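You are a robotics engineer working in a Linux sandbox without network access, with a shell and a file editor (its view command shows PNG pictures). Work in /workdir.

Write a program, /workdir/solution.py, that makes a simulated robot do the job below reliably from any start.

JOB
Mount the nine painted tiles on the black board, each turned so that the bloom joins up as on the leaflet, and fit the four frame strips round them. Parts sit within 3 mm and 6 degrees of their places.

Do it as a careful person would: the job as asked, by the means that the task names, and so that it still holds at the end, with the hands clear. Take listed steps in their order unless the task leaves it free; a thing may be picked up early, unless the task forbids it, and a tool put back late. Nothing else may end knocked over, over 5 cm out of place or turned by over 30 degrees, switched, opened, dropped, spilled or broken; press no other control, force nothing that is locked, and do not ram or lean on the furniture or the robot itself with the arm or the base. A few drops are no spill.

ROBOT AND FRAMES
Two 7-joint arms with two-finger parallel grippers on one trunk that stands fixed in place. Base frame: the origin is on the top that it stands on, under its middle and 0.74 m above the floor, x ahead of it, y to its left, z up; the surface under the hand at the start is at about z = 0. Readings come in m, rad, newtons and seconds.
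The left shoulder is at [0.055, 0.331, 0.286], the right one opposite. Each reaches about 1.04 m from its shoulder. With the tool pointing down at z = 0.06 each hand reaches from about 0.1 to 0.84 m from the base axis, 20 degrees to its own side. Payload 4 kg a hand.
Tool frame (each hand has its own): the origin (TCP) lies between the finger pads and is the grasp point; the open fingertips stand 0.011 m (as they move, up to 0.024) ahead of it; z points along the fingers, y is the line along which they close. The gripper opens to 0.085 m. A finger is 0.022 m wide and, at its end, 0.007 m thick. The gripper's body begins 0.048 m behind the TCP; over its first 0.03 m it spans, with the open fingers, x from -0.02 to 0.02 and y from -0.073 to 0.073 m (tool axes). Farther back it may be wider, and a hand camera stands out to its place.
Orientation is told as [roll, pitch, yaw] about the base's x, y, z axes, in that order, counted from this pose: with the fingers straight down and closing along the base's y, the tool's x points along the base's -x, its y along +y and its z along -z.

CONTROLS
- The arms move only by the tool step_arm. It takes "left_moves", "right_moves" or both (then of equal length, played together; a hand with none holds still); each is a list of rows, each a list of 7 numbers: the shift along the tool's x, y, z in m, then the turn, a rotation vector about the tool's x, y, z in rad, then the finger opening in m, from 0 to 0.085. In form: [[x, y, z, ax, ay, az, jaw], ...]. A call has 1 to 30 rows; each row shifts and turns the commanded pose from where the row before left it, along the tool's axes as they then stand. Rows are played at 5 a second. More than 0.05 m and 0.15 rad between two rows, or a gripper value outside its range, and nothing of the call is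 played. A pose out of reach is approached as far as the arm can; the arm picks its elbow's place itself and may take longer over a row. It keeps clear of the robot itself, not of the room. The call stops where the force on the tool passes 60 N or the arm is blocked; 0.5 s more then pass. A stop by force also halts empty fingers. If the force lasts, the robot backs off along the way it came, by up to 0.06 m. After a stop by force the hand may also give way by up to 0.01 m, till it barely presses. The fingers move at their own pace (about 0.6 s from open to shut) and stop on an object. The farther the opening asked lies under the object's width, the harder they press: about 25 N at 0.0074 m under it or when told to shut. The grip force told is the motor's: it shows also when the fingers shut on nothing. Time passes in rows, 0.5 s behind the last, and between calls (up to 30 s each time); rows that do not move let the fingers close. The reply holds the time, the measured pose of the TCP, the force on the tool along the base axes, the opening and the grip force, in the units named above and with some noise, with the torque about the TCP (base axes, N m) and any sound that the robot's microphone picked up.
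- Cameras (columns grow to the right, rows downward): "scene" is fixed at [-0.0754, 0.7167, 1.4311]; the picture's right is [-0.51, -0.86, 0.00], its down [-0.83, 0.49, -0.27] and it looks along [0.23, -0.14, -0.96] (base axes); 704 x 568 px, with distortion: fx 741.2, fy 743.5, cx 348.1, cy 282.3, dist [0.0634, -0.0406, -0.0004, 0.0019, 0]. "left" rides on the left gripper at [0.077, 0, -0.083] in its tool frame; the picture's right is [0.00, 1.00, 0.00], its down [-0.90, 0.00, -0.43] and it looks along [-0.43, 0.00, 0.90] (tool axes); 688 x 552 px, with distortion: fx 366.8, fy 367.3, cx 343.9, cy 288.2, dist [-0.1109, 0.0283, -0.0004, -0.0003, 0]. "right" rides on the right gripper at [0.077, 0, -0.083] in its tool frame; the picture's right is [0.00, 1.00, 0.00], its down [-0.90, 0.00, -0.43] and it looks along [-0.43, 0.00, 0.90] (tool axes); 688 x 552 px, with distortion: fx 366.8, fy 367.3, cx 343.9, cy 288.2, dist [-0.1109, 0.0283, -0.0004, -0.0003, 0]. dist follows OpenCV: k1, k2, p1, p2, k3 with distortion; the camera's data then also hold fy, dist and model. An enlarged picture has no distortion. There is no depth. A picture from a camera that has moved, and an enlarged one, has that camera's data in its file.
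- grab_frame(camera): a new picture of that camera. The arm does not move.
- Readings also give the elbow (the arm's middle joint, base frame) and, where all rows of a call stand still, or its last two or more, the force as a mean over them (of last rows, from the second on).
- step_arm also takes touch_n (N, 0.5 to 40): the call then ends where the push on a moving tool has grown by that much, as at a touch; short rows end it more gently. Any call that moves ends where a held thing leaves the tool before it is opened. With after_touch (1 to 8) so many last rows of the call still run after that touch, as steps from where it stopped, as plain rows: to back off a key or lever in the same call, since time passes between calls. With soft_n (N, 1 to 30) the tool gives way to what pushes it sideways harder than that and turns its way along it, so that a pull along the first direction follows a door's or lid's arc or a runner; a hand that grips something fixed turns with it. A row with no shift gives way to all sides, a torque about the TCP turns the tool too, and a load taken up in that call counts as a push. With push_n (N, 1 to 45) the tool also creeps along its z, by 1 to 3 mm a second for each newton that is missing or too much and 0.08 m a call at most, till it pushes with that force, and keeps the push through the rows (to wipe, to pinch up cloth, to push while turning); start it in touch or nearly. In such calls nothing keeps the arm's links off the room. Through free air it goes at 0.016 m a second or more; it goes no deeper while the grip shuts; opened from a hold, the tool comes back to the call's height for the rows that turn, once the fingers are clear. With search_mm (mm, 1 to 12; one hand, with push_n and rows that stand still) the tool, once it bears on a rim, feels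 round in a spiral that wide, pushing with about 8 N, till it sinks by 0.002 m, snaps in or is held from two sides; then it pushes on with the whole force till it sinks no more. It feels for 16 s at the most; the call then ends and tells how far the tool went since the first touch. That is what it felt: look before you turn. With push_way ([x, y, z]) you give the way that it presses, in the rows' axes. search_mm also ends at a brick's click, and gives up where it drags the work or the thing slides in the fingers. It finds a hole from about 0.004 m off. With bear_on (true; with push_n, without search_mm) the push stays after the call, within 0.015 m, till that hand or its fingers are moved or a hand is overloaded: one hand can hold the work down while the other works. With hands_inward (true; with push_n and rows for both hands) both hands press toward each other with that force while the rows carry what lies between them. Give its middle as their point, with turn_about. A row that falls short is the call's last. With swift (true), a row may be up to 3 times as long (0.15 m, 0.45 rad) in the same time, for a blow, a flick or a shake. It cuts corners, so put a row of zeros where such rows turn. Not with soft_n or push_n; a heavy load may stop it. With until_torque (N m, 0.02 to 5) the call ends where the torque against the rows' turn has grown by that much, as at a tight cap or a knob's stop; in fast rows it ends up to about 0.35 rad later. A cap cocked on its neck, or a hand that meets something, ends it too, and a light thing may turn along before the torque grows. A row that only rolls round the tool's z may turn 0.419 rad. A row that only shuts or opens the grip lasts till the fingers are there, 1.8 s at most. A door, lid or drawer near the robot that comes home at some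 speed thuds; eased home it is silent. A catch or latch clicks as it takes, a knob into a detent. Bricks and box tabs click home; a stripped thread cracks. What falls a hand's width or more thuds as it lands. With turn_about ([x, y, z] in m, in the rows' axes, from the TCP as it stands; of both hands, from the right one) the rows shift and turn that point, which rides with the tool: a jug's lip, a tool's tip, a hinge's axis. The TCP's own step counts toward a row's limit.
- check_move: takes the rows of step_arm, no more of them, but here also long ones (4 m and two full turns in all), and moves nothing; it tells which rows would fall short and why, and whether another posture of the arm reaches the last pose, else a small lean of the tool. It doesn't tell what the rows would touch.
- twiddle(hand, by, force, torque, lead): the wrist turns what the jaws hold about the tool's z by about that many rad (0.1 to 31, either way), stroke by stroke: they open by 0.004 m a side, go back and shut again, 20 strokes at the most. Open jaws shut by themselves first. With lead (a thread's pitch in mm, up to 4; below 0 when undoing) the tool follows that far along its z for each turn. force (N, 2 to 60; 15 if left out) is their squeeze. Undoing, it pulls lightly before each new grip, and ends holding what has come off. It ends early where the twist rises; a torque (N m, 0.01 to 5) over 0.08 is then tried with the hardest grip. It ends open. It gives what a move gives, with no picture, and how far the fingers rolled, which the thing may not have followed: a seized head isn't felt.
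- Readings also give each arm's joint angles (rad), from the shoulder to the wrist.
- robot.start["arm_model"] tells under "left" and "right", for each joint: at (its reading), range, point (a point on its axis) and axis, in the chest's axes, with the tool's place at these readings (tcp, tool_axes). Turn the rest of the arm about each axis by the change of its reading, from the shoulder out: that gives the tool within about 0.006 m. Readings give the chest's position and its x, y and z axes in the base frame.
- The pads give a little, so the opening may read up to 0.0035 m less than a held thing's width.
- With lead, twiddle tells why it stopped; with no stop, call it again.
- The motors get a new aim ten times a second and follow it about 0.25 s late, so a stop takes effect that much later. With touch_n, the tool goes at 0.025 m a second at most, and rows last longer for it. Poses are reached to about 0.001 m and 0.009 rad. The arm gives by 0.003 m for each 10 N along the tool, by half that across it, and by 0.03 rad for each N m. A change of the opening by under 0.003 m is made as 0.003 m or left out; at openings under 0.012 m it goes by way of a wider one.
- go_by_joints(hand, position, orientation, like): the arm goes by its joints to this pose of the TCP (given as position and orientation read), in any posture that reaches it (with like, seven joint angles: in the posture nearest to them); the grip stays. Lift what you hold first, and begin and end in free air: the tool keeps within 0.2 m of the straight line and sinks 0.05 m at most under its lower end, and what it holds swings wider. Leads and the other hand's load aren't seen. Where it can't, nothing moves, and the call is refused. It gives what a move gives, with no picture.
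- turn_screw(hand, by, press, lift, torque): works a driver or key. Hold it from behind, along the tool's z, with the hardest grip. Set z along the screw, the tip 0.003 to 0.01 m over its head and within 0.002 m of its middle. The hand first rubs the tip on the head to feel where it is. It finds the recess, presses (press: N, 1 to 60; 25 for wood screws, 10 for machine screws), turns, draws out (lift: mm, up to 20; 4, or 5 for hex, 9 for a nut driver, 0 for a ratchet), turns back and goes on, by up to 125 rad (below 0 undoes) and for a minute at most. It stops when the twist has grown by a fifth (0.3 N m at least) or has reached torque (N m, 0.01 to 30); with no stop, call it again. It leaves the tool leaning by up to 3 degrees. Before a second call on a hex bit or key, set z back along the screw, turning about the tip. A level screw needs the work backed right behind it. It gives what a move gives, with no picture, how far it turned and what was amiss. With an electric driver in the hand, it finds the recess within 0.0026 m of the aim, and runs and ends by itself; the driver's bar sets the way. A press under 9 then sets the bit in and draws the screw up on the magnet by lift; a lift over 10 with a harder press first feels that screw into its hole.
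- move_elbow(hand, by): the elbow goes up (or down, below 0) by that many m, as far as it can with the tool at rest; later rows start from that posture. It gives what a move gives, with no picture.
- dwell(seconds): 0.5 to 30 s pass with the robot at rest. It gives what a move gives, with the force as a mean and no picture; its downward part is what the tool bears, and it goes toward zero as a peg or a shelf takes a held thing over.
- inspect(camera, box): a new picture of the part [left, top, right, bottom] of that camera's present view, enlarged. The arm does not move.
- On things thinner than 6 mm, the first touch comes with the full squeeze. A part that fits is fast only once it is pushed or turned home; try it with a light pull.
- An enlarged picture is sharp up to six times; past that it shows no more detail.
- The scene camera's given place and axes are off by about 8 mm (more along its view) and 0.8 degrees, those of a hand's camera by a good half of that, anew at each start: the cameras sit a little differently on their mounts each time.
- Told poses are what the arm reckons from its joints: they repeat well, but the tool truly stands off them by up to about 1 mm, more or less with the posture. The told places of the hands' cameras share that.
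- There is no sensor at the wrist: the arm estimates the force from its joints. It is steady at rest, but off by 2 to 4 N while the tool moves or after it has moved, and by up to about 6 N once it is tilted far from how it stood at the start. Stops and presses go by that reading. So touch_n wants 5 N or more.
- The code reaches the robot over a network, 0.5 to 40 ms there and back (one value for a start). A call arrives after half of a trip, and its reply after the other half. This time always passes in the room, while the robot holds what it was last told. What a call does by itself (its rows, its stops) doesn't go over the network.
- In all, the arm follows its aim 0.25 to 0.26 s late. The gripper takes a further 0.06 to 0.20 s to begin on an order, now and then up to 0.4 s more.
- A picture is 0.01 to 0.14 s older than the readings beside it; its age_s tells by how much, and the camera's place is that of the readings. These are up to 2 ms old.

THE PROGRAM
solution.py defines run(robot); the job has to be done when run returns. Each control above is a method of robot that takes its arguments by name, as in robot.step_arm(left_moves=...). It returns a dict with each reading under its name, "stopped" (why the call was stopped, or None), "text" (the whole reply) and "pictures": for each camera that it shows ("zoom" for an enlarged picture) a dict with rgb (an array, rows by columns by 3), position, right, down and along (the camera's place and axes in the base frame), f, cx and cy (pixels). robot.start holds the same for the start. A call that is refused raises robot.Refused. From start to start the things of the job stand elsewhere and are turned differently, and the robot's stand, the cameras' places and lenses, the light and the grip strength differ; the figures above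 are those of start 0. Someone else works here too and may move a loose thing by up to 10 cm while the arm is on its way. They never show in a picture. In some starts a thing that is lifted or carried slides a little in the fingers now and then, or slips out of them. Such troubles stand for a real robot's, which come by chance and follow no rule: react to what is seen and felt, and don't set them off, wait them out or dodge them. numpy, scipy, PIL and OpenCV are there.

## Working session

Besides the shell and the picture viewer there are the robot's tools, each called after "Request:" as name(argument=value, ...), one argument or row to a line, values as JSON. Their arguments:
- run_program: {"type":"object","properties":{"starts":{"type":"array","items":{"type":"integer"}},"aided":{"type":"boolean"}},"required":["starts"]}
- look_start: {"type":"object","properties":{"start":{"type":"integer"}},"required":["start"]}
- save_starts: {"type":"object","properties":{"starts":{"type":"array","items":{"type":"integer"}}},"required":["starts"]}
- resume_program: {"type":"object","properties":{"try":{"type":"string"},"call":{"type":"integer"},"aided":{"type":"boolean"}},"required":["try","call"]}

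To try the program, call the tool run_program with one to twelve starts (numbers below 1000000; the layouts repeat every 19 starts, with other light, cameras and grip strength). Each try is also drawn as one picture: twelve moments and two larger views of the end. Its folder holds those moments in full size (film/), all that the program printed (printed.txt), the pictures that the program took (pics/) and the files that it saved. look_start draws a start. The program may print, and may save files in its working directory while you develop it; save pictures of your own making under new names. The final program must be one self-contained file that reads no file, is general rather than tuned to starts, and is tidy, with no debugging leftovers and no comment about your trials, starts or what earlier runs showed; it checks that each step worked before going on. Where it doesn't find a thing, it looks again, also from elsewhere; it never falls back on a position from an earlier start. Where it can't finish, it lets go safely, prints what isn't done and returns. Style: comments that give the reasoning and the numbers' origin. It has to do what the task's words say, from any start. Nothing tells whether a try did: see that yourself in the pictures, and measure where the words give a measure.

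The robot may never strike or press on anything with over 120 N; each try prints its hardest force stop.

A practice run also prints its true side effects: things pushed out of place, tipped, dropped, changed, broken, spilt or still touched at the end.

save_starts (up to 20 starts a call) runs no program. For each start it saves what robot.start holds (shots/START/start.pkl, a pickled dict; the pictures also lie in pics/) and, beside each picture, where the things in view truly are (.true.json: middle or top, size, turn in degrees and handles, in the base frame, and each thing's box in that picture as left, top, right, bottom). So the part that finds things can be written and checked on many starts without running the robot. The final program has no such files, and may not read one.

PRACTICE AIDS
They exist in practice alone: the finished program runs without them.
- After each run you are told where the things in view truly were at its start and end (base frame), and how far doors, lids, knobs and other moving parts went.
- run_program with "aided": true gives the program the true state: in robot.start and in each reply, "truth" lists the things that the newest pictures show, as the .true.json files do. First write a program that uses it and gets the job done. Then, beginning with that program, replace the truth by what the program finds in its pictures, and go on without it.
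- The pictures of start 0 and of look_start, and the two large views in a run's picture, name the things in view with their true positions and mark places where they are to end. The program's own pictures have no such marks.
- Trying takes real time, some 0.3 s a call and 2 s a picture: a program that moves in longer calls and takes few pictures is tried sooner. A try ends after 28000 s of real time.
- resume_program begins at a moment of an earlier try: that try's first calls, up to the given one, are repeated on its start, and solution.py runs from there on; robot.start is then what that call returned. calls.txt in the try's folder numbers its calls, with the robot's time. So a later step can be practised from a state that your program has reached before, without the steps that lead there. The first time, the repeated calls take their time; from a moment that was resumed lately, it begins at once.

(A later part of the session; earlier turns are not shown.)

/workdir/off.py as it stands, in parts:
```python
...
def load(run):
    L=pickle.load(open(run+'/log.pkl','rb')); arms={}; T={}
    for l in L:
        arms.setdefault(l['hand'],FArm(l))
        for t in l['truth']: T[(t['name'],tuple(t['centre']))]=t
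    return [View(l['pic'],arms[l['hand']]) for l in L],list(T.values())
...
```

View /workdir/v/end053.png

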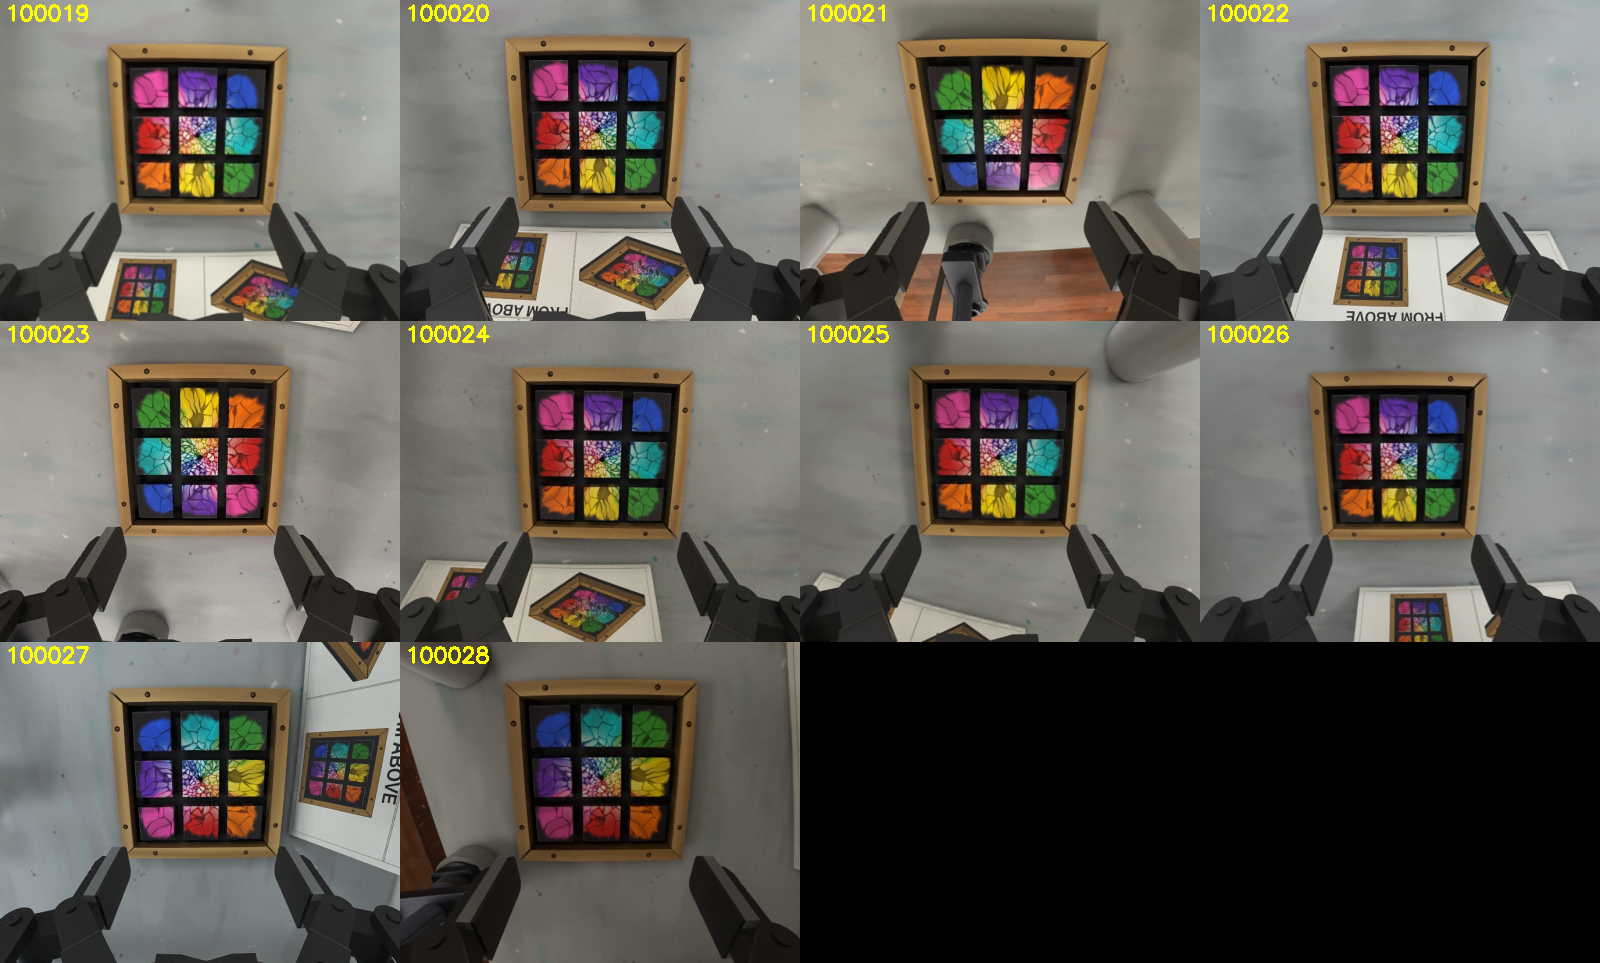

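View /workdir/runs/053_start100021/film.png

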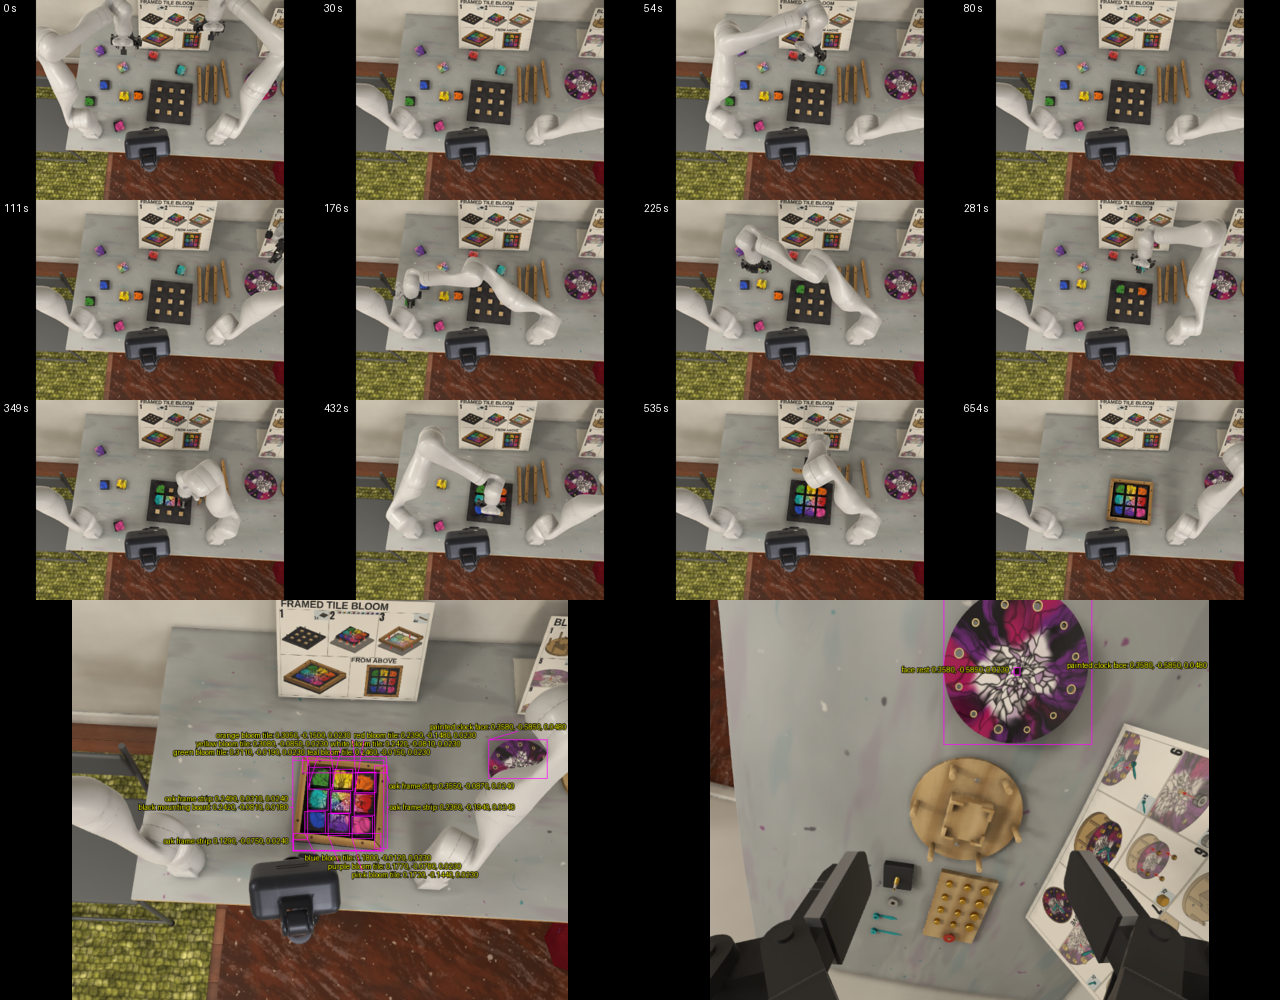

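Request:
run_program(
  starts=[100029,100030,100031,100032,100033,100034,100035,100036,100037],
)

```text
start 100029: the program ran to its end; ended at 721 s after 489 calls; force stops 0; side effects: none; picture: runs/054_start100029/film.png
truly, at the start (base frame, m): black mounting board middle [0.392, 0.033, 0.018], turned 170.0 degrees; blue bloom tile middle [0.369, 0.483, 0.01], turned -13.0 degrees; purple bloom tile middle [0.552, 0.28, 0.01], turned -117.0 degrees; pink bloom tile middle [0.158, 0.206, 0.01], turned -94.0 degrees; teal bloom tile middle [0.145, 0.042, 0.01], turned -120.0 degrees; white bloom tile middle [0.084, 0.425, 0.01], turned 141.0 degrees; red bloom tile middle [0.284, 0.258, 0.01], turned 80.0 degrees; green bloom tile middle [0.315, 0.394, 0.01], turned -17.0 degrees; yellow bloom tile middle [0.414, 0.324, 0.01], turned -64.0 degrees; orange bloom tile middle [0.186, 0.333, 0.01], turned -17.0 degrees; oak frame strip middle [0.348, -0.172, 0.011], turned -175.0 degrees; oak frame strip middle [0.43, -0.409, 0.011], turned 177.0 degrees; oak frame strip middle [0.24, -0.241, 0.011], turned 5.0 degrees; oak frame strip middle [0.437, -0.32, 0.011], turned 175.0 degrees; leaflet middle [0.662, -0.037, 0.133], turned -90.0 degrees
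truly, at the end (base frame, m): black mounting board middle [0.392, 0.033, 0.018], turned 170.0 degrees; blue bloom tile middle [0.337, 0.109, 0.023], turned -100.0 degrees; purple bloom tile middle [0.327, 0.045, 0.023], turned -100.0 degrees; pink bloom tile middle [0.316, -0.02, 0.023], turned -100.0 degrees; teal bloom tile middle [0.403, 0.098, 0.023], turned -100.0 degrees; white bloom tile middle [0.392, 0.034, 0.023], turned -100.0 degrees; red bloom tile middle [0.38, -0.031, 0.023], turned -100.0 degrees; green bloom tile middle [0.468, 0.087, 0.023], turned -99.0 degrees; yellow bloom tile middle [0.457, 0.022, 0.023], turned -100.0 degrees; orange bloom tile middle [0.446, -0.043, 0.023], turned -101.0 degrees; oak frame strip middle [0.281, 0.053, 0.024], turned 80.0 degrees; oak frame strip middle [0.411, 0.144, 0.024], turned -10.0 degrees; oak frame strip middle [0.373, -0.078, 0.024], turned 170.0 degrees; oak frame strip middle [0.503, 0.014, 0.024], turned -100.0 degrees; painted clock face middle [0.358, -0.485, 0.048], turned -90.0 degrees; face rest middle [0.358, -0.485, 0.023], turned -90.0 degrees

start 100030: the program ran to its end; ended at 715 s after 488 calls; force stops 0; side effects: none; picture: runs/054_start100030/film.png
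truly, at the start (base frame, m): black mounting board middle [0.326, -0.095, 0.018], turned -79.0 degrees; blue bloom tile middle [0.293, 0.325, 0.01], turned -69.0 degrees; purple bloom tile middle [0.574, 0.247, 0.01], turned -166.0 degrees; pink bloom tile middle [0.277, 0.213, 0.01], turned -171.0 degrees; teal bloom tile middle [0.446, 0.366, 0.01], turned -162.0 degrees; white bloom tile middle [0.241, 0.097, 0.01], turned -19.0 degrees; red bloom tile middle [0.088, 0.195, 0.01], turned 79.0 degrees; green bloom tile middle [0.171, 0.195, 0.01], turned -16.0 degrees; yellow bloom tile middle [0.435, 0.104, 0.01], turned 136.0 degrees; orange bloom tile middle [0.405, 0.281, 0.01], turned 15.0 degrees; oak frame strip middle [0.328, -0.277, 0.011], turned 6.0 degrees; oak frame strip middle [0.257, -0.345, 0.011], turned 178.0 degrees; oak frame strip middle [0.395, -0.396, 0.011], turned -1.0 degrees; oak frame strip middle [0.29, -0.468, 0.011], turned 12.0 degrees; leaflet middle [0.628, -0.032, 0.133], turned -90.0 degrees
truly, at the end (base frame, m): black mounting board middle [0.326, -0.095, 0.018], turned -79.0 degrees; blue bloom tile middle [0.248, -0.043, 0.023], turned -79.0 degrees; purple bloom tile middle [0.262, -0.108, 0.023], turned -79.0 degrees; pink bloom tile middle [0.275, -0.172, 0.023], turned -78.0 degrees; teal bloom tile middle [0.313, -0.03, 0.023], turned -79.0 degrees; white bloom tile middle [0.326, -0.095, 0.023], turned -79.0 degrees; red bloom tile middle [0.339, -0.159, 0.023], turned -79.0 degrees; green bloom tile middle [0.378, -0.016, 0.023], turned -78.0 degrees; yellow bloom tile middle [0.39, -0.081, 0.023], turned -79.0 degrees; orange bloom tile middle [0.404, -0.146, 0.023], turned -78.0 degrees; oak frame strip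 middle [0.437, -0.073, 0.024], turned -79.0 degrees; oak frame strip middle [0.349, -0.205, 0.024], turned -169.0 degrees; oak frame strip middle [0.304, 0.016, 0.024], turned 11.0 degrees; oak frame strip middle [0.216, -0.117, 0.024], turned 102.0 degrees; painted clock face middle [0.358, -0.635, 0.048], turned -90.0 degrees; face rest middle [0.358, -0.635, 0.023], turned -90.0 degrees
Trouble: the jaws did not close on the tile for row 2, column 3

start 100031: the program ran to its end; ended at 648 s after 466 calls; force stops 0; side effects: none; picture: runs/054_start100031/film.png
truly, at the start (base frame, m): black mounting board middle [0.38, -0.058, 0.018], turned -88.0 degrees; blue bloom tile middle [0.416, 0.307, 0.01], turned 63.0 degrees; purple bloom tile middle [0.159, 0.389, 0.01], turned -15.0 degrees; pink bloom tile middle [0.141, 0.044, 0.01], turned -78.0 degrees; teal bloom tile middle [0.515, 0.235, 0.01], turned 105.0 degrees; white bloom tile middle [0.298, 0.311, 0.01], turned -34.0 degrees; red bloom tile middle [0.387, 0.139, 0.01], turned 33.0 degrees; green bloom tile middle [0.296, 0.153, 0.01], turned 87.0 degrees; yellow bloom tile middle [0.217, 0.193, 0.01], turned 65.0 degrees; orange bloom tile middle [0.12, 0.215, 0.01], turned 2.0 degrees; oak frame strip middle [0.415, -0.227, 0.011], turned -6.0 degrees; oak frame strip middle [0.368, -0.314, 0.011], turned -177.0 degrees; oak frame strip middle [0.248, -0.499, 0.011], turned -6.0 degrees; oak frame strip middle [0.308, -0.374, 0.011], turned 174.0 degrees; leaflet middle [0.668, -0.076, 0.133], turned -90.0 degrees; painted clock face middle [0.358, -0.585, 0.048], turned -90.0 degrees
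truly, at the end (base frame, m): black mounting board middle [0.38, -0.058, 0.018], turned -88.0 degrees; blue bloom tile middle [0.313, 0.006, 0.023], turned -88.0 degrees; purple bloom tile middle [0.315, -0.061, 0.023], turned -88.0 degrees; pink bloom tile middle [0.317, -0.126, 0.023], turned -88.0 degrees; teal bloom tile middle [0.378, 0.008, 0.023], turned -88.0 degrees; white bloom tile middle [0.381, -0.059, 0.023], turned -89.0 degrees; red bloom tile middle [0.382, -0.124, 0.023], turned -89.0 degrees; green bloom tile middle [0.444, 0.011, 0.023], turned -88.0 degrees; yellow bloom tile middle [0.446, -0.055, 0.023], turned -88.0 degrees; orange bloom tile middle [0.449, -0.122, 0.023], turned -88.0 degrees; oak frame strip middle [0.493, -0.054, 0.024], turned -88.0 degrees; oak frame strip middle [0.268, -0.062, 0.024], turned 92.0 degrees; oak frame strip middle [0.377, 0.055, 0.024], turned 2.0 degrees; oak frame strip middle [0.385, -0.171, 0.024], turned -178.0 degrees; painted clock face middle [0.358, -0.585, 0.048], turned -90.0 degrees; face rest middle [0.358, -0.585, 0.023], turned -90.0 degrees

start 100032: the program ran to its end; ended at 557 s after 416 calls; force stops 0; side effects: none; picture: runs/054_start100032/film.png
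truly, at the start (base frame, m): black mounting board middle [0.374, 0.439, 0.018], turned -90.0 degrees; blue bloom tile middle [0.328, 0.64, 0.01], turned 112.0 degrees; purple bloom tile middle [0.149, 0.771, 0.01], turned 8.0 degrees; pink bloom tile middle [0.365, 0.731, 0.01], turned 94.0 degrees; teal bloom tile middle [0.565, 0.83, 0.01], turned -115.0 degrees; white bloom tile middle [0.243, 0.829, 0.01], turned -110.0 degrees; red bloom tile middle [0.104, 0.642, 0.01], turned 139.0 degrees; green bloom tile middle [0.35, 0.856, 0.01], turned 93.0 degrees; yellow bloom tile middle [0.524, 0.673, 0.01], turned 64.0 degrees; orange bloom tile middle [0.443, 0.693, 0.01], turned -169.0 degrees; oak frame strip middle [0.37, 0.259, 0.011], turned 0.0 degrees; oak frame strip middle [0.354, 0.212, 0.011], turned 180.0 degrees; oak frame strip middle [0.366, 0.149, 0.011], turned -4.0 degrees; oak frame strip middle [0.186, 0.054, 0.011], turned -24.0 degrees; painted clock face middle [0.358, -0.085, 0.048], turned -90.0 degrees; face rest middle [0.358, -0.085, 0.023], turned -90.0 degrees
truly, at the end (base frame, m): black mounting board middle [0.374, 0.439, 0.018], turned -90.0 degrees; blue bloom tile middle [0.308, 0.505, 0.023], turned -90.0 degrees; purple bloom tile middle [0.308, 0.439, 0.023], turned -90.0 degrees; pink bloom tile middle [0.308, 0.373, 0.023], turned -90.0 degrees; teal bloom tile middle [0.373, 0.505, 0.023], turned -90.0 degrees; white bloom tile middle [0.373, 0.439, 0.023], turned -90.0 degrees; red bloom tile middle [0.375, 0.373, 0.023], turned -90.0 degrees; green bloom tile middle [0.44, 0.505, 0.023], turned -89.0 degrees; yellow bloom tile middle [0.44, 0.439, 0.023], turned -89.0 degrees; orange bloom tile middle [0.44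, 0.374, 0.023], turned -90.0 degrees; oak frame strip middle [0.374, 0.551, 0.024], turned 0.0 degrees; oak frame strip middle [0.487, 0.439, 0.024], turned -90.0 degrees; oak frame strip middle [0.375, 0.326, 0.024], turned -180.0 degrees; oak frame strip middle [0.261, 0.438, 0.024], turned 90.0 degrees; pin holder middle [0.403, -0.533, 0.013], turned -90.0 degrees; clock movement middle [0.268, -0.475, 0.025], turned -84.0 degrees

start 100033: the program ran to its end; ended at 755 s after 510 calls; force stops 0; side effects: none; picture: runs/054_start100033/film.png
truly, at the start (base frame, m): black mounting board middle [0.397, -0.002, 0.018], turned -97.0 degrees; blue bloom tile middle [0.169, 0.374, 0.01], turned 98.0 degrees; purple bloom tile middle [0.567, 0.278, 0.01], turned 36.0 degrees; pink bloom tile middle [0.336, 0.321, 0.01], turned 72.0 degrees; teal bloom tile middle [0.316, 0.191, 0.01], turned 28.0 degrees; white bloom tile middle [0.452, 0.223, 0.01], turned -32.0 degrees; red bloom tile middle [0.075, 0.192, 0.01], turned -82.0 degrees; green bloom tile middle [0.215, 0.24, 0.01], turned -147.0 degrees; yellow bloom tile middle [0.536, 0.428, 0.01], turned -48.0 degrees; orange bloom tile middle [0.197, -0.026, 0.01], turned 13.0 degrees; oak frame strip middle [0.257, -0.176, 0.011], turned -1.0 degrees; oak frame strip middle [0.306, -0.245, 0.011], turned -179.0 degrees; oak frame strip middle [0.266, -0.285, 0.011], turned 1.0 degrees; oak frame strip middle [0.386, -0.382, 0.011], turned 155.0 degrees; leaflet middle [0.673, -0.048, 0.133], turned -94.0 degrees
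truly, at the end (base frame, m): black mounting board middle [0.397, -0.002, 0.018], turned -97.0 degrees; blue bloom tile middle [0.34, 0.071, 0.023], turned -97.0 degrees; purple bloom tile middle [0.332, 0.006, 0.023], turned -97.0 degrees; pink bloom tile middle [0.324, -0.06, 0.023], turned -97.0 degrees; teal bloom tile middle [0.405, 0.063, 0.023], turned -96.0 degrees; white bloom tile middle [0.397, -0.002, 0.023], turned -97.0 degrees; red bloom tile middle [0.39, -0.067, 0.023], turned -97.0 degrees; green bloom tile middle [0.471, 0.056, 0.023], turned -96.0 degrees; yellow bloom tile middle [0.463, -0.009, 0.023], turned -96.0 degrees; orange bloom tile middle [0.456, -0.075, 0.023], turned -97.0 degrees; oak frame strip middle [0.385, -0.114, 0.024], turned 173.0 degrees; oak frame strip middle [0.51, -0.015, 0.024], turned -97.0 degrees; oak frame strip middle [0.285, 0.011, 0.024], turned 84.0 degrees; oak frame strip middle [0.411, 0.11, 0.024], turned -7.0 degrees; painted clock face middle [0.358, -0.535, 0.048], turned -90.0 degrees; face rest middle [0.358, -0.535, 0.023], turned -90.0 degrees
Trouble: the jaws did not close on the tile for row 1, column 3

start 100034: the program ran to its end; ended at 643 s after 452 calls; force stops 0; side effects: none; picture: runs/054_start100034/film.png
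truly, at the start (base frame, m): black mounting board middle [0.366, 0.002, 0.018], turned -86.0 degrees; blue bloom tile middle [0.257, 0.285, 0.01], turned 49.0 degrees; purple bloom tile middle [0.436, 0.408, 0.01], turned -101.0 degrees; pink bloom tile middle [0.169, 0.374, 0.01], turned 124.0 degrees; teal bloom tile middle [0.348, 0.188, 0.01], turned -179.0 degrees; white bloom tile middle [0.481, 0.24, 0.01], turned 54.0 degrees; red bloom tile middle [0.121, -0.045, 0.01], turned 175.0 degrees; green bloom tile middle [0.327, 0.372, 0.01], turned -85.0 degrees; yellow bloom tile middle [0.153, 0.146, 0.01], turned 127.0 degrees; orange bloom tile middle [0.402, 0.307, 0.01], turned 0.0 degrees; oak frame strip middle [0.304, -0.186, 0.011], turned -176.0 degrees; oak frame strip middle [0.394, -0.238, 0.011], turned -1.0 degrees; oak frame strip middle [0.39, -0.311, 0.011], turned 2.0 degrees; oak frame strip middle [0.383, -0.419, 0.011], turned -26.0 degrees; leaflet middle [0.669, 0.026, 0.133], turned -89.0 degrees
truly, at the end (base frame, m): black mounting board middle [0.366, 0.002, 0.018], turned -86.0 degrees; blue bloom tile middle [0.295, 0.063, 0.023], turned -85.0 degrees; purple bloom tile middle [0.301, -0.003, 0.023], turned -86.0 degrees; pink bloom tile middle [0.305, -0.069, 0.023], turned -85.0 degrees; teal bloom tile middle [0.361, 0.067, 0.023], turned -86.0 degrees; white bloom tile middle [0.367, 0.002, 0.023], turned -85.0 degrees; red bloom tile middle [0.371, -0.064, 0.023], turned -85.0 degrees; green bloom tile middle [0.427, 0.073, 0.023], turned -85.0 degrees; yellow bloom tile middle [0.432, 0.007, 0.023], turned -85.0 degrees; orange bloom tile middle [0.437, -0.059, 0.023], turned -86.0 degrees; oak frame strip middle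 [0.375, -0.111, 0.024], turned -176.0 degrees; oak frame strip middle [0.254, -0.007, 0.024], turned 94.0 degrees; oak frame strip middle [0.479, 0.011, 0.024], turned -86.0 degrees; oak frame strip middle [0.358, 0.114, 0.024], turned 4.0 degrees; painted clock face middle [0.358, -0.535, 0.048], turned -90.0 degrees; face rest middle [0.358, -0.535, 0.023], turned -90.0 degrees

start 100035: the program ran to its end; ended at 596 s after 424 calls; force stops 0; side effects: none; picture: runs/054_start100035/film.png
truly, at the start (base frame, m): black mounting board middle [0.39, 0.431, 0.018], turned -91.0 degrees; blue bloom tile middle [0.26, 0.903, 0.01], turned 149.0 degrees; purple bloom tile middle [0.292, 0.802, 0.01], turned -45.0 degrees; pink bloom tile middle [0.104, 0.656, 0.01], turned 49.0 degrees; teal bloom tile middle [0.381, 0.615, 0.01], turned 56.0 degrees; white bloom tile middle [0.095, 0.77, 0.01], turned 28.0 degrees; red bloom tile middle [0.19, 0.411, 0.01], turned 38.0 degrees; green bloom tile middle [0.107, 0.52, 0.01], turned 130.0 degrees; yellow bloom tile middle [0.552, 0.828, 0.01], turned -95.0 degrees; orange bloom tile middle [0.384, 0.718, 0.01], turned 35.0 degrees; oak frame strip middle [0.392, 0.265, 0.011], turned 3.0 degrees; oak frame strip middle [0.368, 0.214, 0.011], turned -175.0 degrees; oak frame strip middle [0.38, 0.154, 0.011], turned -4.0 degrees; oak frame strip middle [0.289, 0.072, 0.011], turned -6.0 degrees; painted clock face middle [0.358, -0.085, 0.048], turned -90.0 degrees; face rest middle [0.358, -0.085, 0.023], turned -90.0 degrees
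truly, at the end (base frame, m): black mounting board middle [0.39, 0.431, 0.018], turned -91.0 degrees; blue bloom tile middle [0.325, 0.499, 0.023], turned -91.0 degrees; purple bloom tile middle [0.323, 0.433, 0.023], turned -92.0 degrees; pink bloom tile middle [0.322, 0.366, 0.023], turned -91.0 degrees; teal bloom tile middle [0.391, 0.497, 0.023], turned -91.0 degrees; white bloom tile middle [0.389, 0.432, 0.023], turned -91.0 degrees; red bloom tile middle [0.389, 0.366, 0.023], turned -91.0 degrees; green bloom tile middle [0.457, 0.496, 0.023], turned -91.0 degrees; yellow bloom tile middle [0.455, 0.431, 0.023], turned -91.0 degrees; orange bloom tile middle [0.454, 0.364, 0.023], turned -91.0 degrees; oak frame strip middle [0.502, 0.429, 0.024], turned -91.0 degrees; oak frame strip middle [0.277, 0.434, 0.024], turned 89.0 degrees; oak frame strip middle [0.388, 0.318, 0.024], turned 179.0 degrees; oak frame strip middle [0.392, 0.544, 0.024], turned -1.0 degrees; pin holder middle [0.403, -0.533, 0.013], turned -90.0 degrees; clock movement middle [0.268, -0.475, 0.025], turned -84.0 degrees

start 100036: the program ran to its end; ended at 644 s after 462 calls; force stops 0; side effects: none; picture: runs/054_start100036/film.png
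truly, at the start (base frame, m): black mounting board middle [0.328, -0.137, 0.018], turned -89.0 degrees; blue bloom tile middle [0.307, 0.242, 0.01], turned 162.0 degrees; purple bloom tile middle [0.343, 0.061, 0.01], turned 51.0 degrees; pink bloom tile middle [0.37, 0.334, 0.01], turned 35.0 degrees; teal bloom tile middle [0.565, 0.283, 0.01], turned 100.0 degrees; white bloom tile middle [0.08, -0.082, 0.01], turned 104.0 degrees; red bloom tile middle [0.253, 0.062, 0.01], turned -72.0 degrees; green bloom tile middle [0.242, 0.339, 0.01], turned 138.0 degrees; yellow bloom tile middle [0.418, 0.227, 0.01], turned 93.0 degrees; orange bloom tile middle [0.061, 0.172, 0.01], turned 55.0 degrees; oak frame strip middle [0.304, -0.301, 0.011], turned -1.0 degrees; oak frame strip middle [0.341, -0.348, 0.011], turned -180.0 degrees; oak frame strip middle [0.32, -0.396, 0.011], turned 1.0 degrees; oak frame strip middle [0.197, -0.49, 0.011], turned 152.0 degrees; leaflet middle [0.6, -0.054, 0.133], turned -98.0 degrees
truly, at the end (base frame, m): black mounting board middle [0.328, -0.137, 0.018], turned -89.0 degrees; blue bloom tile middle [0.26, -0.071, 0.023], turned -89.0 degrees; purple bloom tile middle [0.262, -0.138, 0.023], turned -89.0 degrees; pink bloom tile middle [0.263, -0.204, 0.023], turned -89.0 degrees; teal bloom tile middle [0.326, -0.071, 0.023], turned -89.0 degrees; white bloom tile middle [0.328, -0.137, 0.023], turned -89.0 degrees; red bloom tile middle [0.329, -0.203, 0.023], turned -89.0 degrees; green bloom tile middle [0.392, -0.069, 0.023], turned -89.0 degrees; yellow bloom tile middle [0.394, -0.135, 0.023], turned -89.0 degrees; orange bloom tile middle [0.395, -0.201, 0.023], turned -89.0 degrees; oak frame strip middle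 [0.33, -0.249, 0.024], turned -179.0 degrees; oak frame strip middle [0.326, -0.024, 0.024], turned 1.0 degrees; oak frame strip middle [0.215, -0.139, 0.024], turned 91.0 degrees; oak frame strip middle [0.441, -0.135, 0.024], turned -89.0 degrees; painted clock face middle [0.308, -0.635, 0.048], turned -90.0 degrees; face rest middle [0.308, -0.635, 0.023], turned -90.0 degrees

start 100037: the program ran to its end; ended at 884 s after 577 calls; force stops 0; side effects: none; picture: runs/054_start100037/film.png
truly, at the start (base frame, m): black mounting board middle [0.347, 0.054, 0.018], turned -91.0 degrees; blue bloom tile middle [0.205, 0.342, 0.01], turned 112.0 degrees; purple bloom tile middle [0.32, 0.27, 0.01], turned -75.0 degrees; pink bloom tile middle [0.303, 0.353, 0.01], turned -106.0 degrees; teal bloom tile middle [0.497, 0.477, 0.01], turned 31.0 degrees; white bloom tile middle [0.228, 0.259, 0.01], turned -91.0 degrees; red bloom tile middle [0.135, 0.262, 0.01], turned -98.0 degrees; green bloom tile middle [0.501, 0.326, 0.01], turned -172.0 degrees; yellow bloom tile middle [0.355, 0.515, 0.01], turned 107.0 degrees; orange bloom tile middle [0.11, 0.065, 0.01], turned -103.0 degrees; oak frame strip middle [0.235, -0.109, 0.011], turned 3.0 degrees; oak frame strip middle [0.343, -0.172, 0.011], turned -178.0 degrees; oak frame strip middle [0.338, -0.228, 0.011], turned 4.0 degrees; oak frame strip middle [0.323, -0.352, 0.011], turned 13.0 degrees; leaflet middle [0.594, -0.041, 0.133], turned -90.0 degrees
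truly, at the end (base frame, m): black mounting board middle [0.347, 0.054, 0.018], turned -91.0 degrees; blue bloom tile middle [0.282, 0.122, 0.023], turned -91.0 degrees; purple bloom tile middle [0.282, 0.055, 0.023], turned -92.0 degrees; pink bloom tile middle [0.28, -0.01, 0.023], turned -92.0 degrees; teal bloom tile middle [0.349, 0.12, 0.023], turned -92.0 degrees; white bloom tile middle [0.347, 0.055, 0.023], turned -91.0 degrees; red bloom tile middle [0.346, -0.012, 0.023], turned -91.0 degrees; green bloom tile middle [0.415, 0.119, 0.023], turned -91.0 degrees; yellow bloom tile middle [0.413, 0.053, 0.023], turned -91.0 degrees; orange bloom tile middle [0.412, -0.013, 0.023], turned -91.0 degrees; oak frame strip middle [0.35, 0.167, 0.024], turned -1.0 degrees; oak frame strip middle [0.234, 0.057, 0.024], turned 88.0 degrees; oak frame strip middle [0.344, -0.059, 0.024], turned 179.0 degrees; oak frame strip middle [0.46, 0.051, 0.024], turned -91.0 degrees; painted clock face middle [0.308, -0.485, 0.048], turned -90.0 degrees; leaflet middle [0.597, -0.71, 0.133], turned -90.0 degrees
Trouble: the left arm did not arrive: stopped in row 1 (left hand): the held thing left the tool; the commanded pose is now the measured one
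Trouble: the right arm did not arrive: stopped in row 6 (right hand): the held thing left the tool; the commanded pose is now the measured one
Trouble: the left arm did not arrive: stopped in row 7 (left hand): the held thing left the tool; the commanded pose is now the measured one
```

```bash
cd /workdir && cmp solution.py final_053.py && python3 - <<'E'
import glob,cv2,numpy as np
ims=[]
for d in sorted(glob.glob('runs/054_start*')):
    p=sorted(glob.glob(d+'/pics/*.png'),key=lambda s:int(s.split('/')[-1].split('_')[0]))[-1]
    im=cv2.resize(cv2.imread(p),(400,321),interpolation=cv2.INTER_AREA)
    cv2.putText(im,d[-6:],(5,20),0,0.7,(0,255,255),2); ims.append(im)
f=sorted(glob.glob('runs/054_start100037/film/*.png'))
for p in (f[0],f[-1]): ims.append(cv2.resize(cv2.imread(p),(400,321),interpolation=cv2.INTER_AREA))
while len(ims)%4: ims.append(np.zeros_like(ims[0]))
cv2.imwrite('v/end054.png',np.vstack([np.hstack(ims[i:i+4]) for i in range(0,len(ims),4)]))
# told end poses (mm, deg): board; blue purple pink teal white red green yellow orange; four strips
T='''19 368 -10 -90 302 56 -90 302 -10 -90 303 -76 -90 367 56 -90 367 -10 -90 368 -75 -90 433 56 -90 434 -10 -90 434 -76 -90 368 -123 180 368 103 0 255 -10 90 481 -10 -90
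20 350 -60 -93 288 10 -93 285 -56 -93 281 -122 -94 353 7 -93 351 -60 -93 347 -125 -93 419 3 -92 417 -63 -93 413 -129 -93 238 -54 87 357 53 -3 344 -172 177 463 -66 -93
21 242 -81 177 180 -12 -93 177 -78 -94 172 -144 -93 246 -15 -93 242 -81 -93 239 -148 -93 311 -19 -94 308 -85 -93 305 -150 -93 129 -75 86 249 31 -3 355 -87 -93 236 -194 177
22 400 -69 -93 338 1 -93 335 -65 -93 331 -131 -93 404 -3 -93 401 -68 -93 396 -135 -93 469 -6 -93 467 -72 -93 463 -138 -93 288 -63 87 513 -74 -93 407 44 -3 395 -181 177
23 362 -74 -84 290 -15 -84 296 -81 -84 304 -146 -83 355 -8 -84 362 -74 -84 370 -139 -84 421 -1 -84 428 -66 -84 435 -132 -84 374 -186 -174 250 -86 96 350 39 6 475 -62 -84
24 389 -1 -89 322 64 -89 324 -2 -89 324 -68 -89 389 65 -89 390 -1 -89 390 -67 -89 454 66 -89 456 0 -88 457 -66 -89 391 -114 -179 387 112 1 502 0 -89 277 -3 91
25 245 148 7 172 206 -83 180 141 -84 187 76 -83 237 214 -83 246 149 -83 253 83 -84 303 222 -83 311 157 -83 319 91 -82 232 261 7 259 36 -173 358 161 -83 133 135 97
26 326 69 178 262 138 -92 260 71 -93 257 5 -92 328 136 -92 326 70 -92 324 3 -92 394 133 -92 392 67 -93 390 1 -92 213 73 88 439 65 -92 331 182 -2 322 -44 178
27 412 18 -90 346 84 -90 346 18 -90 347 -48 -90 412 84 -89 413 19 -90 413 -47 -90 479 85 -89 478 19 -90 478 -47 -90 299 18 90 412 -95 180 525 19 -90 413 131 0
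28 234 129 -98 179 204 -98 169 138 -98 159 74 -99 244 194 -98 234 129 -98 225 64 -99 309 184 -99 299 119 -98 290 54 -98 346 112 -99 251 241 -8 217 17 172 122 146 81
29 392 33 170 337 109 -100 327 45 -100 316 -20 -100 403 98 -100 392 34 -100 380 -31 -100 468 87 -99 457 22 -100 446 -43 -101 281 53 80 411 144 -10 373 -78 170 503 14 -100
30 326 -95 -79 248 -43 -79 262 -108 -79 275 -172 -78 313 -30 -79 326 -95 -79 339 -159 -79 378 -16 -78 390 -81 -79 404 -146 -78 437 -73 -79 349 -205 -169 304 16 11 216 -117 102
31 380 -58 -88 313 6 -88 315 -61 -88 317 -126 -88 378 8 -88 381 -59 -89 382 -124 -89 444 11 -88 446 -55 -88 449 -122 -88 493 -54 -88 268 -62 92 377 55 2 385 -171 -178
32 374 439 -90 308 505 -90 308 439 -90 308 373 -90 373 505 -90 373 439 -90 375 373 -90 440 505 -89 440 439 -89 440 374 -90 374 551 0 487 439 -90 375 326 -180 261 438 90
33 397 -2 -97 340 71 -97 332 6 -97 324 -60 -97 405 63 -96 397 -2 -97 390 -67 -97 471 56 -96 463 -9 -96 456 -75 -97 385 -114 173 510 -15 -97 285 11 84 411 110 -7
34 366 2 -86 295 63 -85 301 -3 -86 305 -69 -85 361 67 -86 367 2 -85 371 -64 -85 427 73 -85 432 7 -85 437 -59 -86 375 -111 -176 254 -7 94 479 11 -86 358 114 4
35 390 431 -91 325 499 -91 323 433 -92 322 366 -91 391 497 -91 389 432 -91 389 366 -91 457 496 -91 455 431 -91 454 364 -91 502 429 -91 277 434 89 388 318 179 392 544 -1
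36 328 -137 -89 260 -71 -89 262 -138 -89 263 -204 -89 326 -71 -89 328 -137 -89 329 -203 -89 392 -69 -89 394 -135 -89 395 -201 -89 330 -249 -179 326 -24 1 215 -139 91 441 -135 -89
37 347 54 -91 282 122 -91 282 55 -92 280 -10 -92 349 120 -92 347 55 -91 346 -12 -91 415 119 -91 413 53 -91 412 -13 -91 350 167 -1 234 57 88 344 -59 179 460 51 -91'''
for l in T.split('\n'):
    v=list(map(int,l.split())); P=np.reshape(v[1:],(14,3)); b=complex(*P[0,:2]); y=P[0,2]+90*round((-90-P[0,2])/90); R=np.exp(1j*np.radians(y))
    d=[abs(complex(*p[:2])-b-R*66*complex(k%3-1,k//3-1)) for k,p in enumerate(P[1:10])]; a=[abs(p[2]-y) for p in P[1:10]]
    ks=[]
    for p in P[10:]:
        k=round((p[2]-y)/90); ks.append(k%4); d.append(abs(complex(*p[:2])-b-R*113j*1j**k)); a.append(abs(p[2]-y-90*k))
    print(100000+v[0],'worst %.1f mm %d deg'%(max(d),max(a)),sorted(ks))
E
```

```text
100019 worst 1.0 mm 0 deg [0, 1, 2, 3]
100020 worst 1.2 mm 1 deg [0, 1, 2, 3]
100021 worst 1.4 mm 1 deg [0, 1, 2, 3]
100022 worst 1.4 mm 0 deg [0, 1, 2, 3]
100023 worst 1.3 mm 1 deg [0, 1, 2, 3]
100024 worst 1.2 mm 1 deg [0, 1, 2, 3]
100025 worst 1.6 mm 1 deg [0, 1, 2, 3]
100026 worst 1.1 mm 1 deg [0, 1, 2, 3]
100027 worst 1.4 mm 1 deg [0, 1, 2, 3]
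100028 worst 1.3 mm 1 deg [0, 1, 2, 3]
100029 worst 1.5 mm 1 deg [0, 1, 2, 3]
100030 worst 1.7 mm 1 deg [0, 1, 2, 3]
100031 worst 1.4 mm 1 deg [0, 1, 2, 3]
100032 worst 1.0 mm 1 deg [0, 1, 2, 3]
100033 worst 1.8 mm 1 deg [0, 1, 2, 3]
100034 worst 1.3 mm 1 deg [0, 1, 2, 3]
100035 worst 1.5 mm 1 deg [0, 1, 2, 3]
100036 worst 1.4 mm 0 deg [0, 1, 2, 3]
100037 worst 1.0 mm 1 deg [0, 1, 2, 3]
```

View /workdir/v/end054.png

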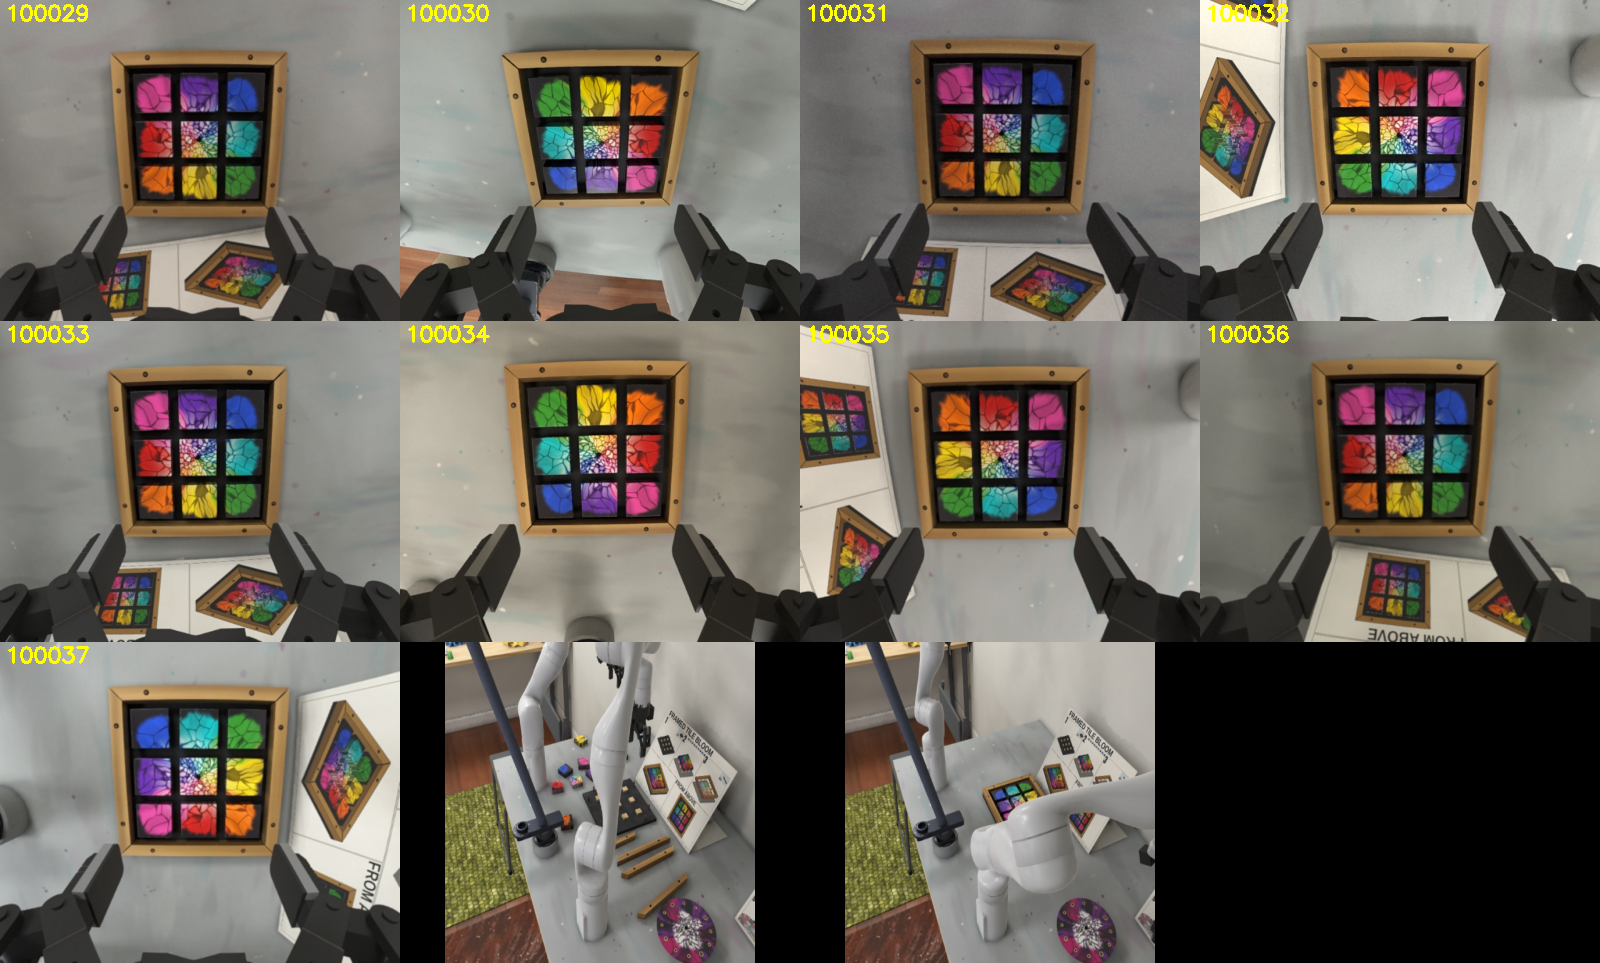

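```bash
cd /workdir && sed -n 1,3p runs/053_start100019/calls.txt | cut -c1-260; grep -n -i "touch" runs/053_start100019/calls.txt | head -5 | cut -c1-260; ls runs/053_start100019/pics | head -6; ls runs/053_start100019/pics | wc -l; grep -c grab_frame runs/053_start100019/calls.txt; cat runs/053_start100019/printed.txt
```

```text
1 0.1 s check_move
2 6.0 s step_arm
3 6.0 s check_move
000_left.json
000_left.png
000_right.json
000_right.png
000_scene.json
000_scene.png
208
100
Trouble: a finger touched something beside the tile for row 1, column 1
```

```bash
cd /workdir && cat > t59.py <<'E'
import glob,json,cv2,numpy as np
rows=[]
for d in ['053_start100019','053_start100021','053_start100022','053_start100024','053_start100027','054_start100030','054_start100033']:
    js=[p for p in sorted(glob.glob(f'runs/{d}/pics/*.json')) if 'scene' not in p]
    J=[json.load(open(p)) for p in js]; z=[j['position'][2] for j in J]
    first=next(i for i,v in enumerate(z) if v<0.2)
    ev=[i for i in range(first,len(z)-2) if z[i]<0.21 and z[i+1]>0.23]
    print(d,[(js[i].split('/')[-1][:-5],round(z[i],3)) for i in ev])
E
python3 t59.py
```

```text
053_start100019 [('117_left', 0.181)]
053_start100021 [('150_right', 0.183)]
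053_start100022 [('155_left', 0.183)]
053_start100024 [('119_left', 0.182), ('161_left', 0.16), ('399_right', 0.158)]
053_start100027 [('478_right', 0.167)]
054_start100030 [('265_right', 0.184)]
054_start100033 [('193_left', 0.182)]
```

```bash
cd /workdir && cat > t60.py <<'E'
import glob,json,cv2,numpy as np
E=[('053_start100019','117'),('053_start100021','150'),('053_start100022','155'),('053_start100024','119'),('053_start100027','478'),('054_start100030','265'),('054_start100033','193')]
def top(p,c,z=0.02,half=0.16,n=300):
    j=json.load(open(p)); im=cv2.imread(p[:-4]+'png')
    g=np.linspace(half,-half,n); Y,X=np.meshgrid(g,g); P=np.stack([X+c[0],Y+c[1],0*X+z],-1).reshape(-1,3)
    R=np.array([j['right'],j['down'],j['along']]); Q=(P-j['position'])@R.T
    f=j.get('f',j.get('fx')); K=np.array([[f,0,j['cx']],[0,j.get('fy',f),j['cy']],[0,0,1]])
    u=cv2.projectPoints(Q,np.zeros(3),np.zeros(3),K,np.array(j.get('dist',[0]*5),float))[0].reshape(n,n,2).astype(np.float32)
    o=cv2.remap(im,u[...,0],u[...,1],cv2.INTER_LINEAR); cv2.drawMarker(o,(n//2,n//2),(255,255,0),0,14,1); return o
cols=[]
for d,k in E:
    js=[p for p in sorted(glob.glob(f'runs/{d}/pics/*.json')) if 'scene' not in p]
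    i=next(i for i,p in enumerate(js) if p.split('/')[-1].startswith(k))
    j=json.load(open(js[i])); R=np.array([j['right'],j['down'],j['along']])
    tz=-0.43*R[1]+0.90*R[2]; tx=-0.90*R[1]-0.43*R[2]; c=np.array(j['position'])-0.077*tx+0.083*tz
    a,b=top(js[i],c,n=226),top(js[i+1],c,n=226); cv2.putText(a,d[-6:],(4,16),0,0.55,(0,255,255),2); cols.append(np.vstack([a,b]))
cv2.imwrite('v/ev054.png',np.hstack(cols))
E
python3 t60.py
```

```text
(no output)
```

View /workdir/v/ev054.png

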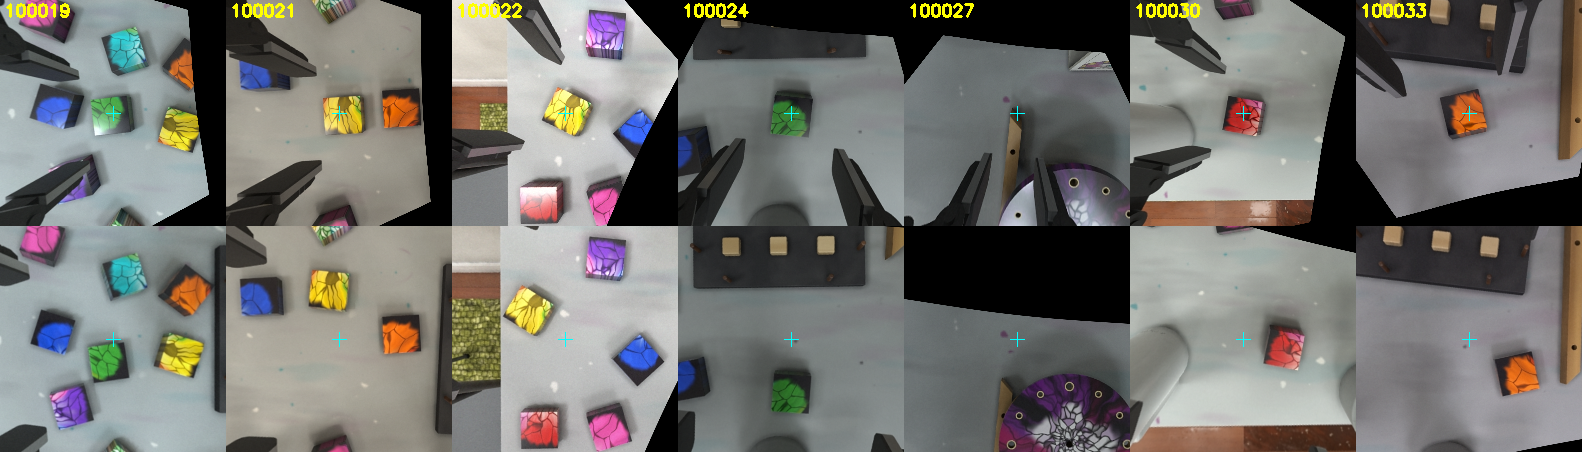

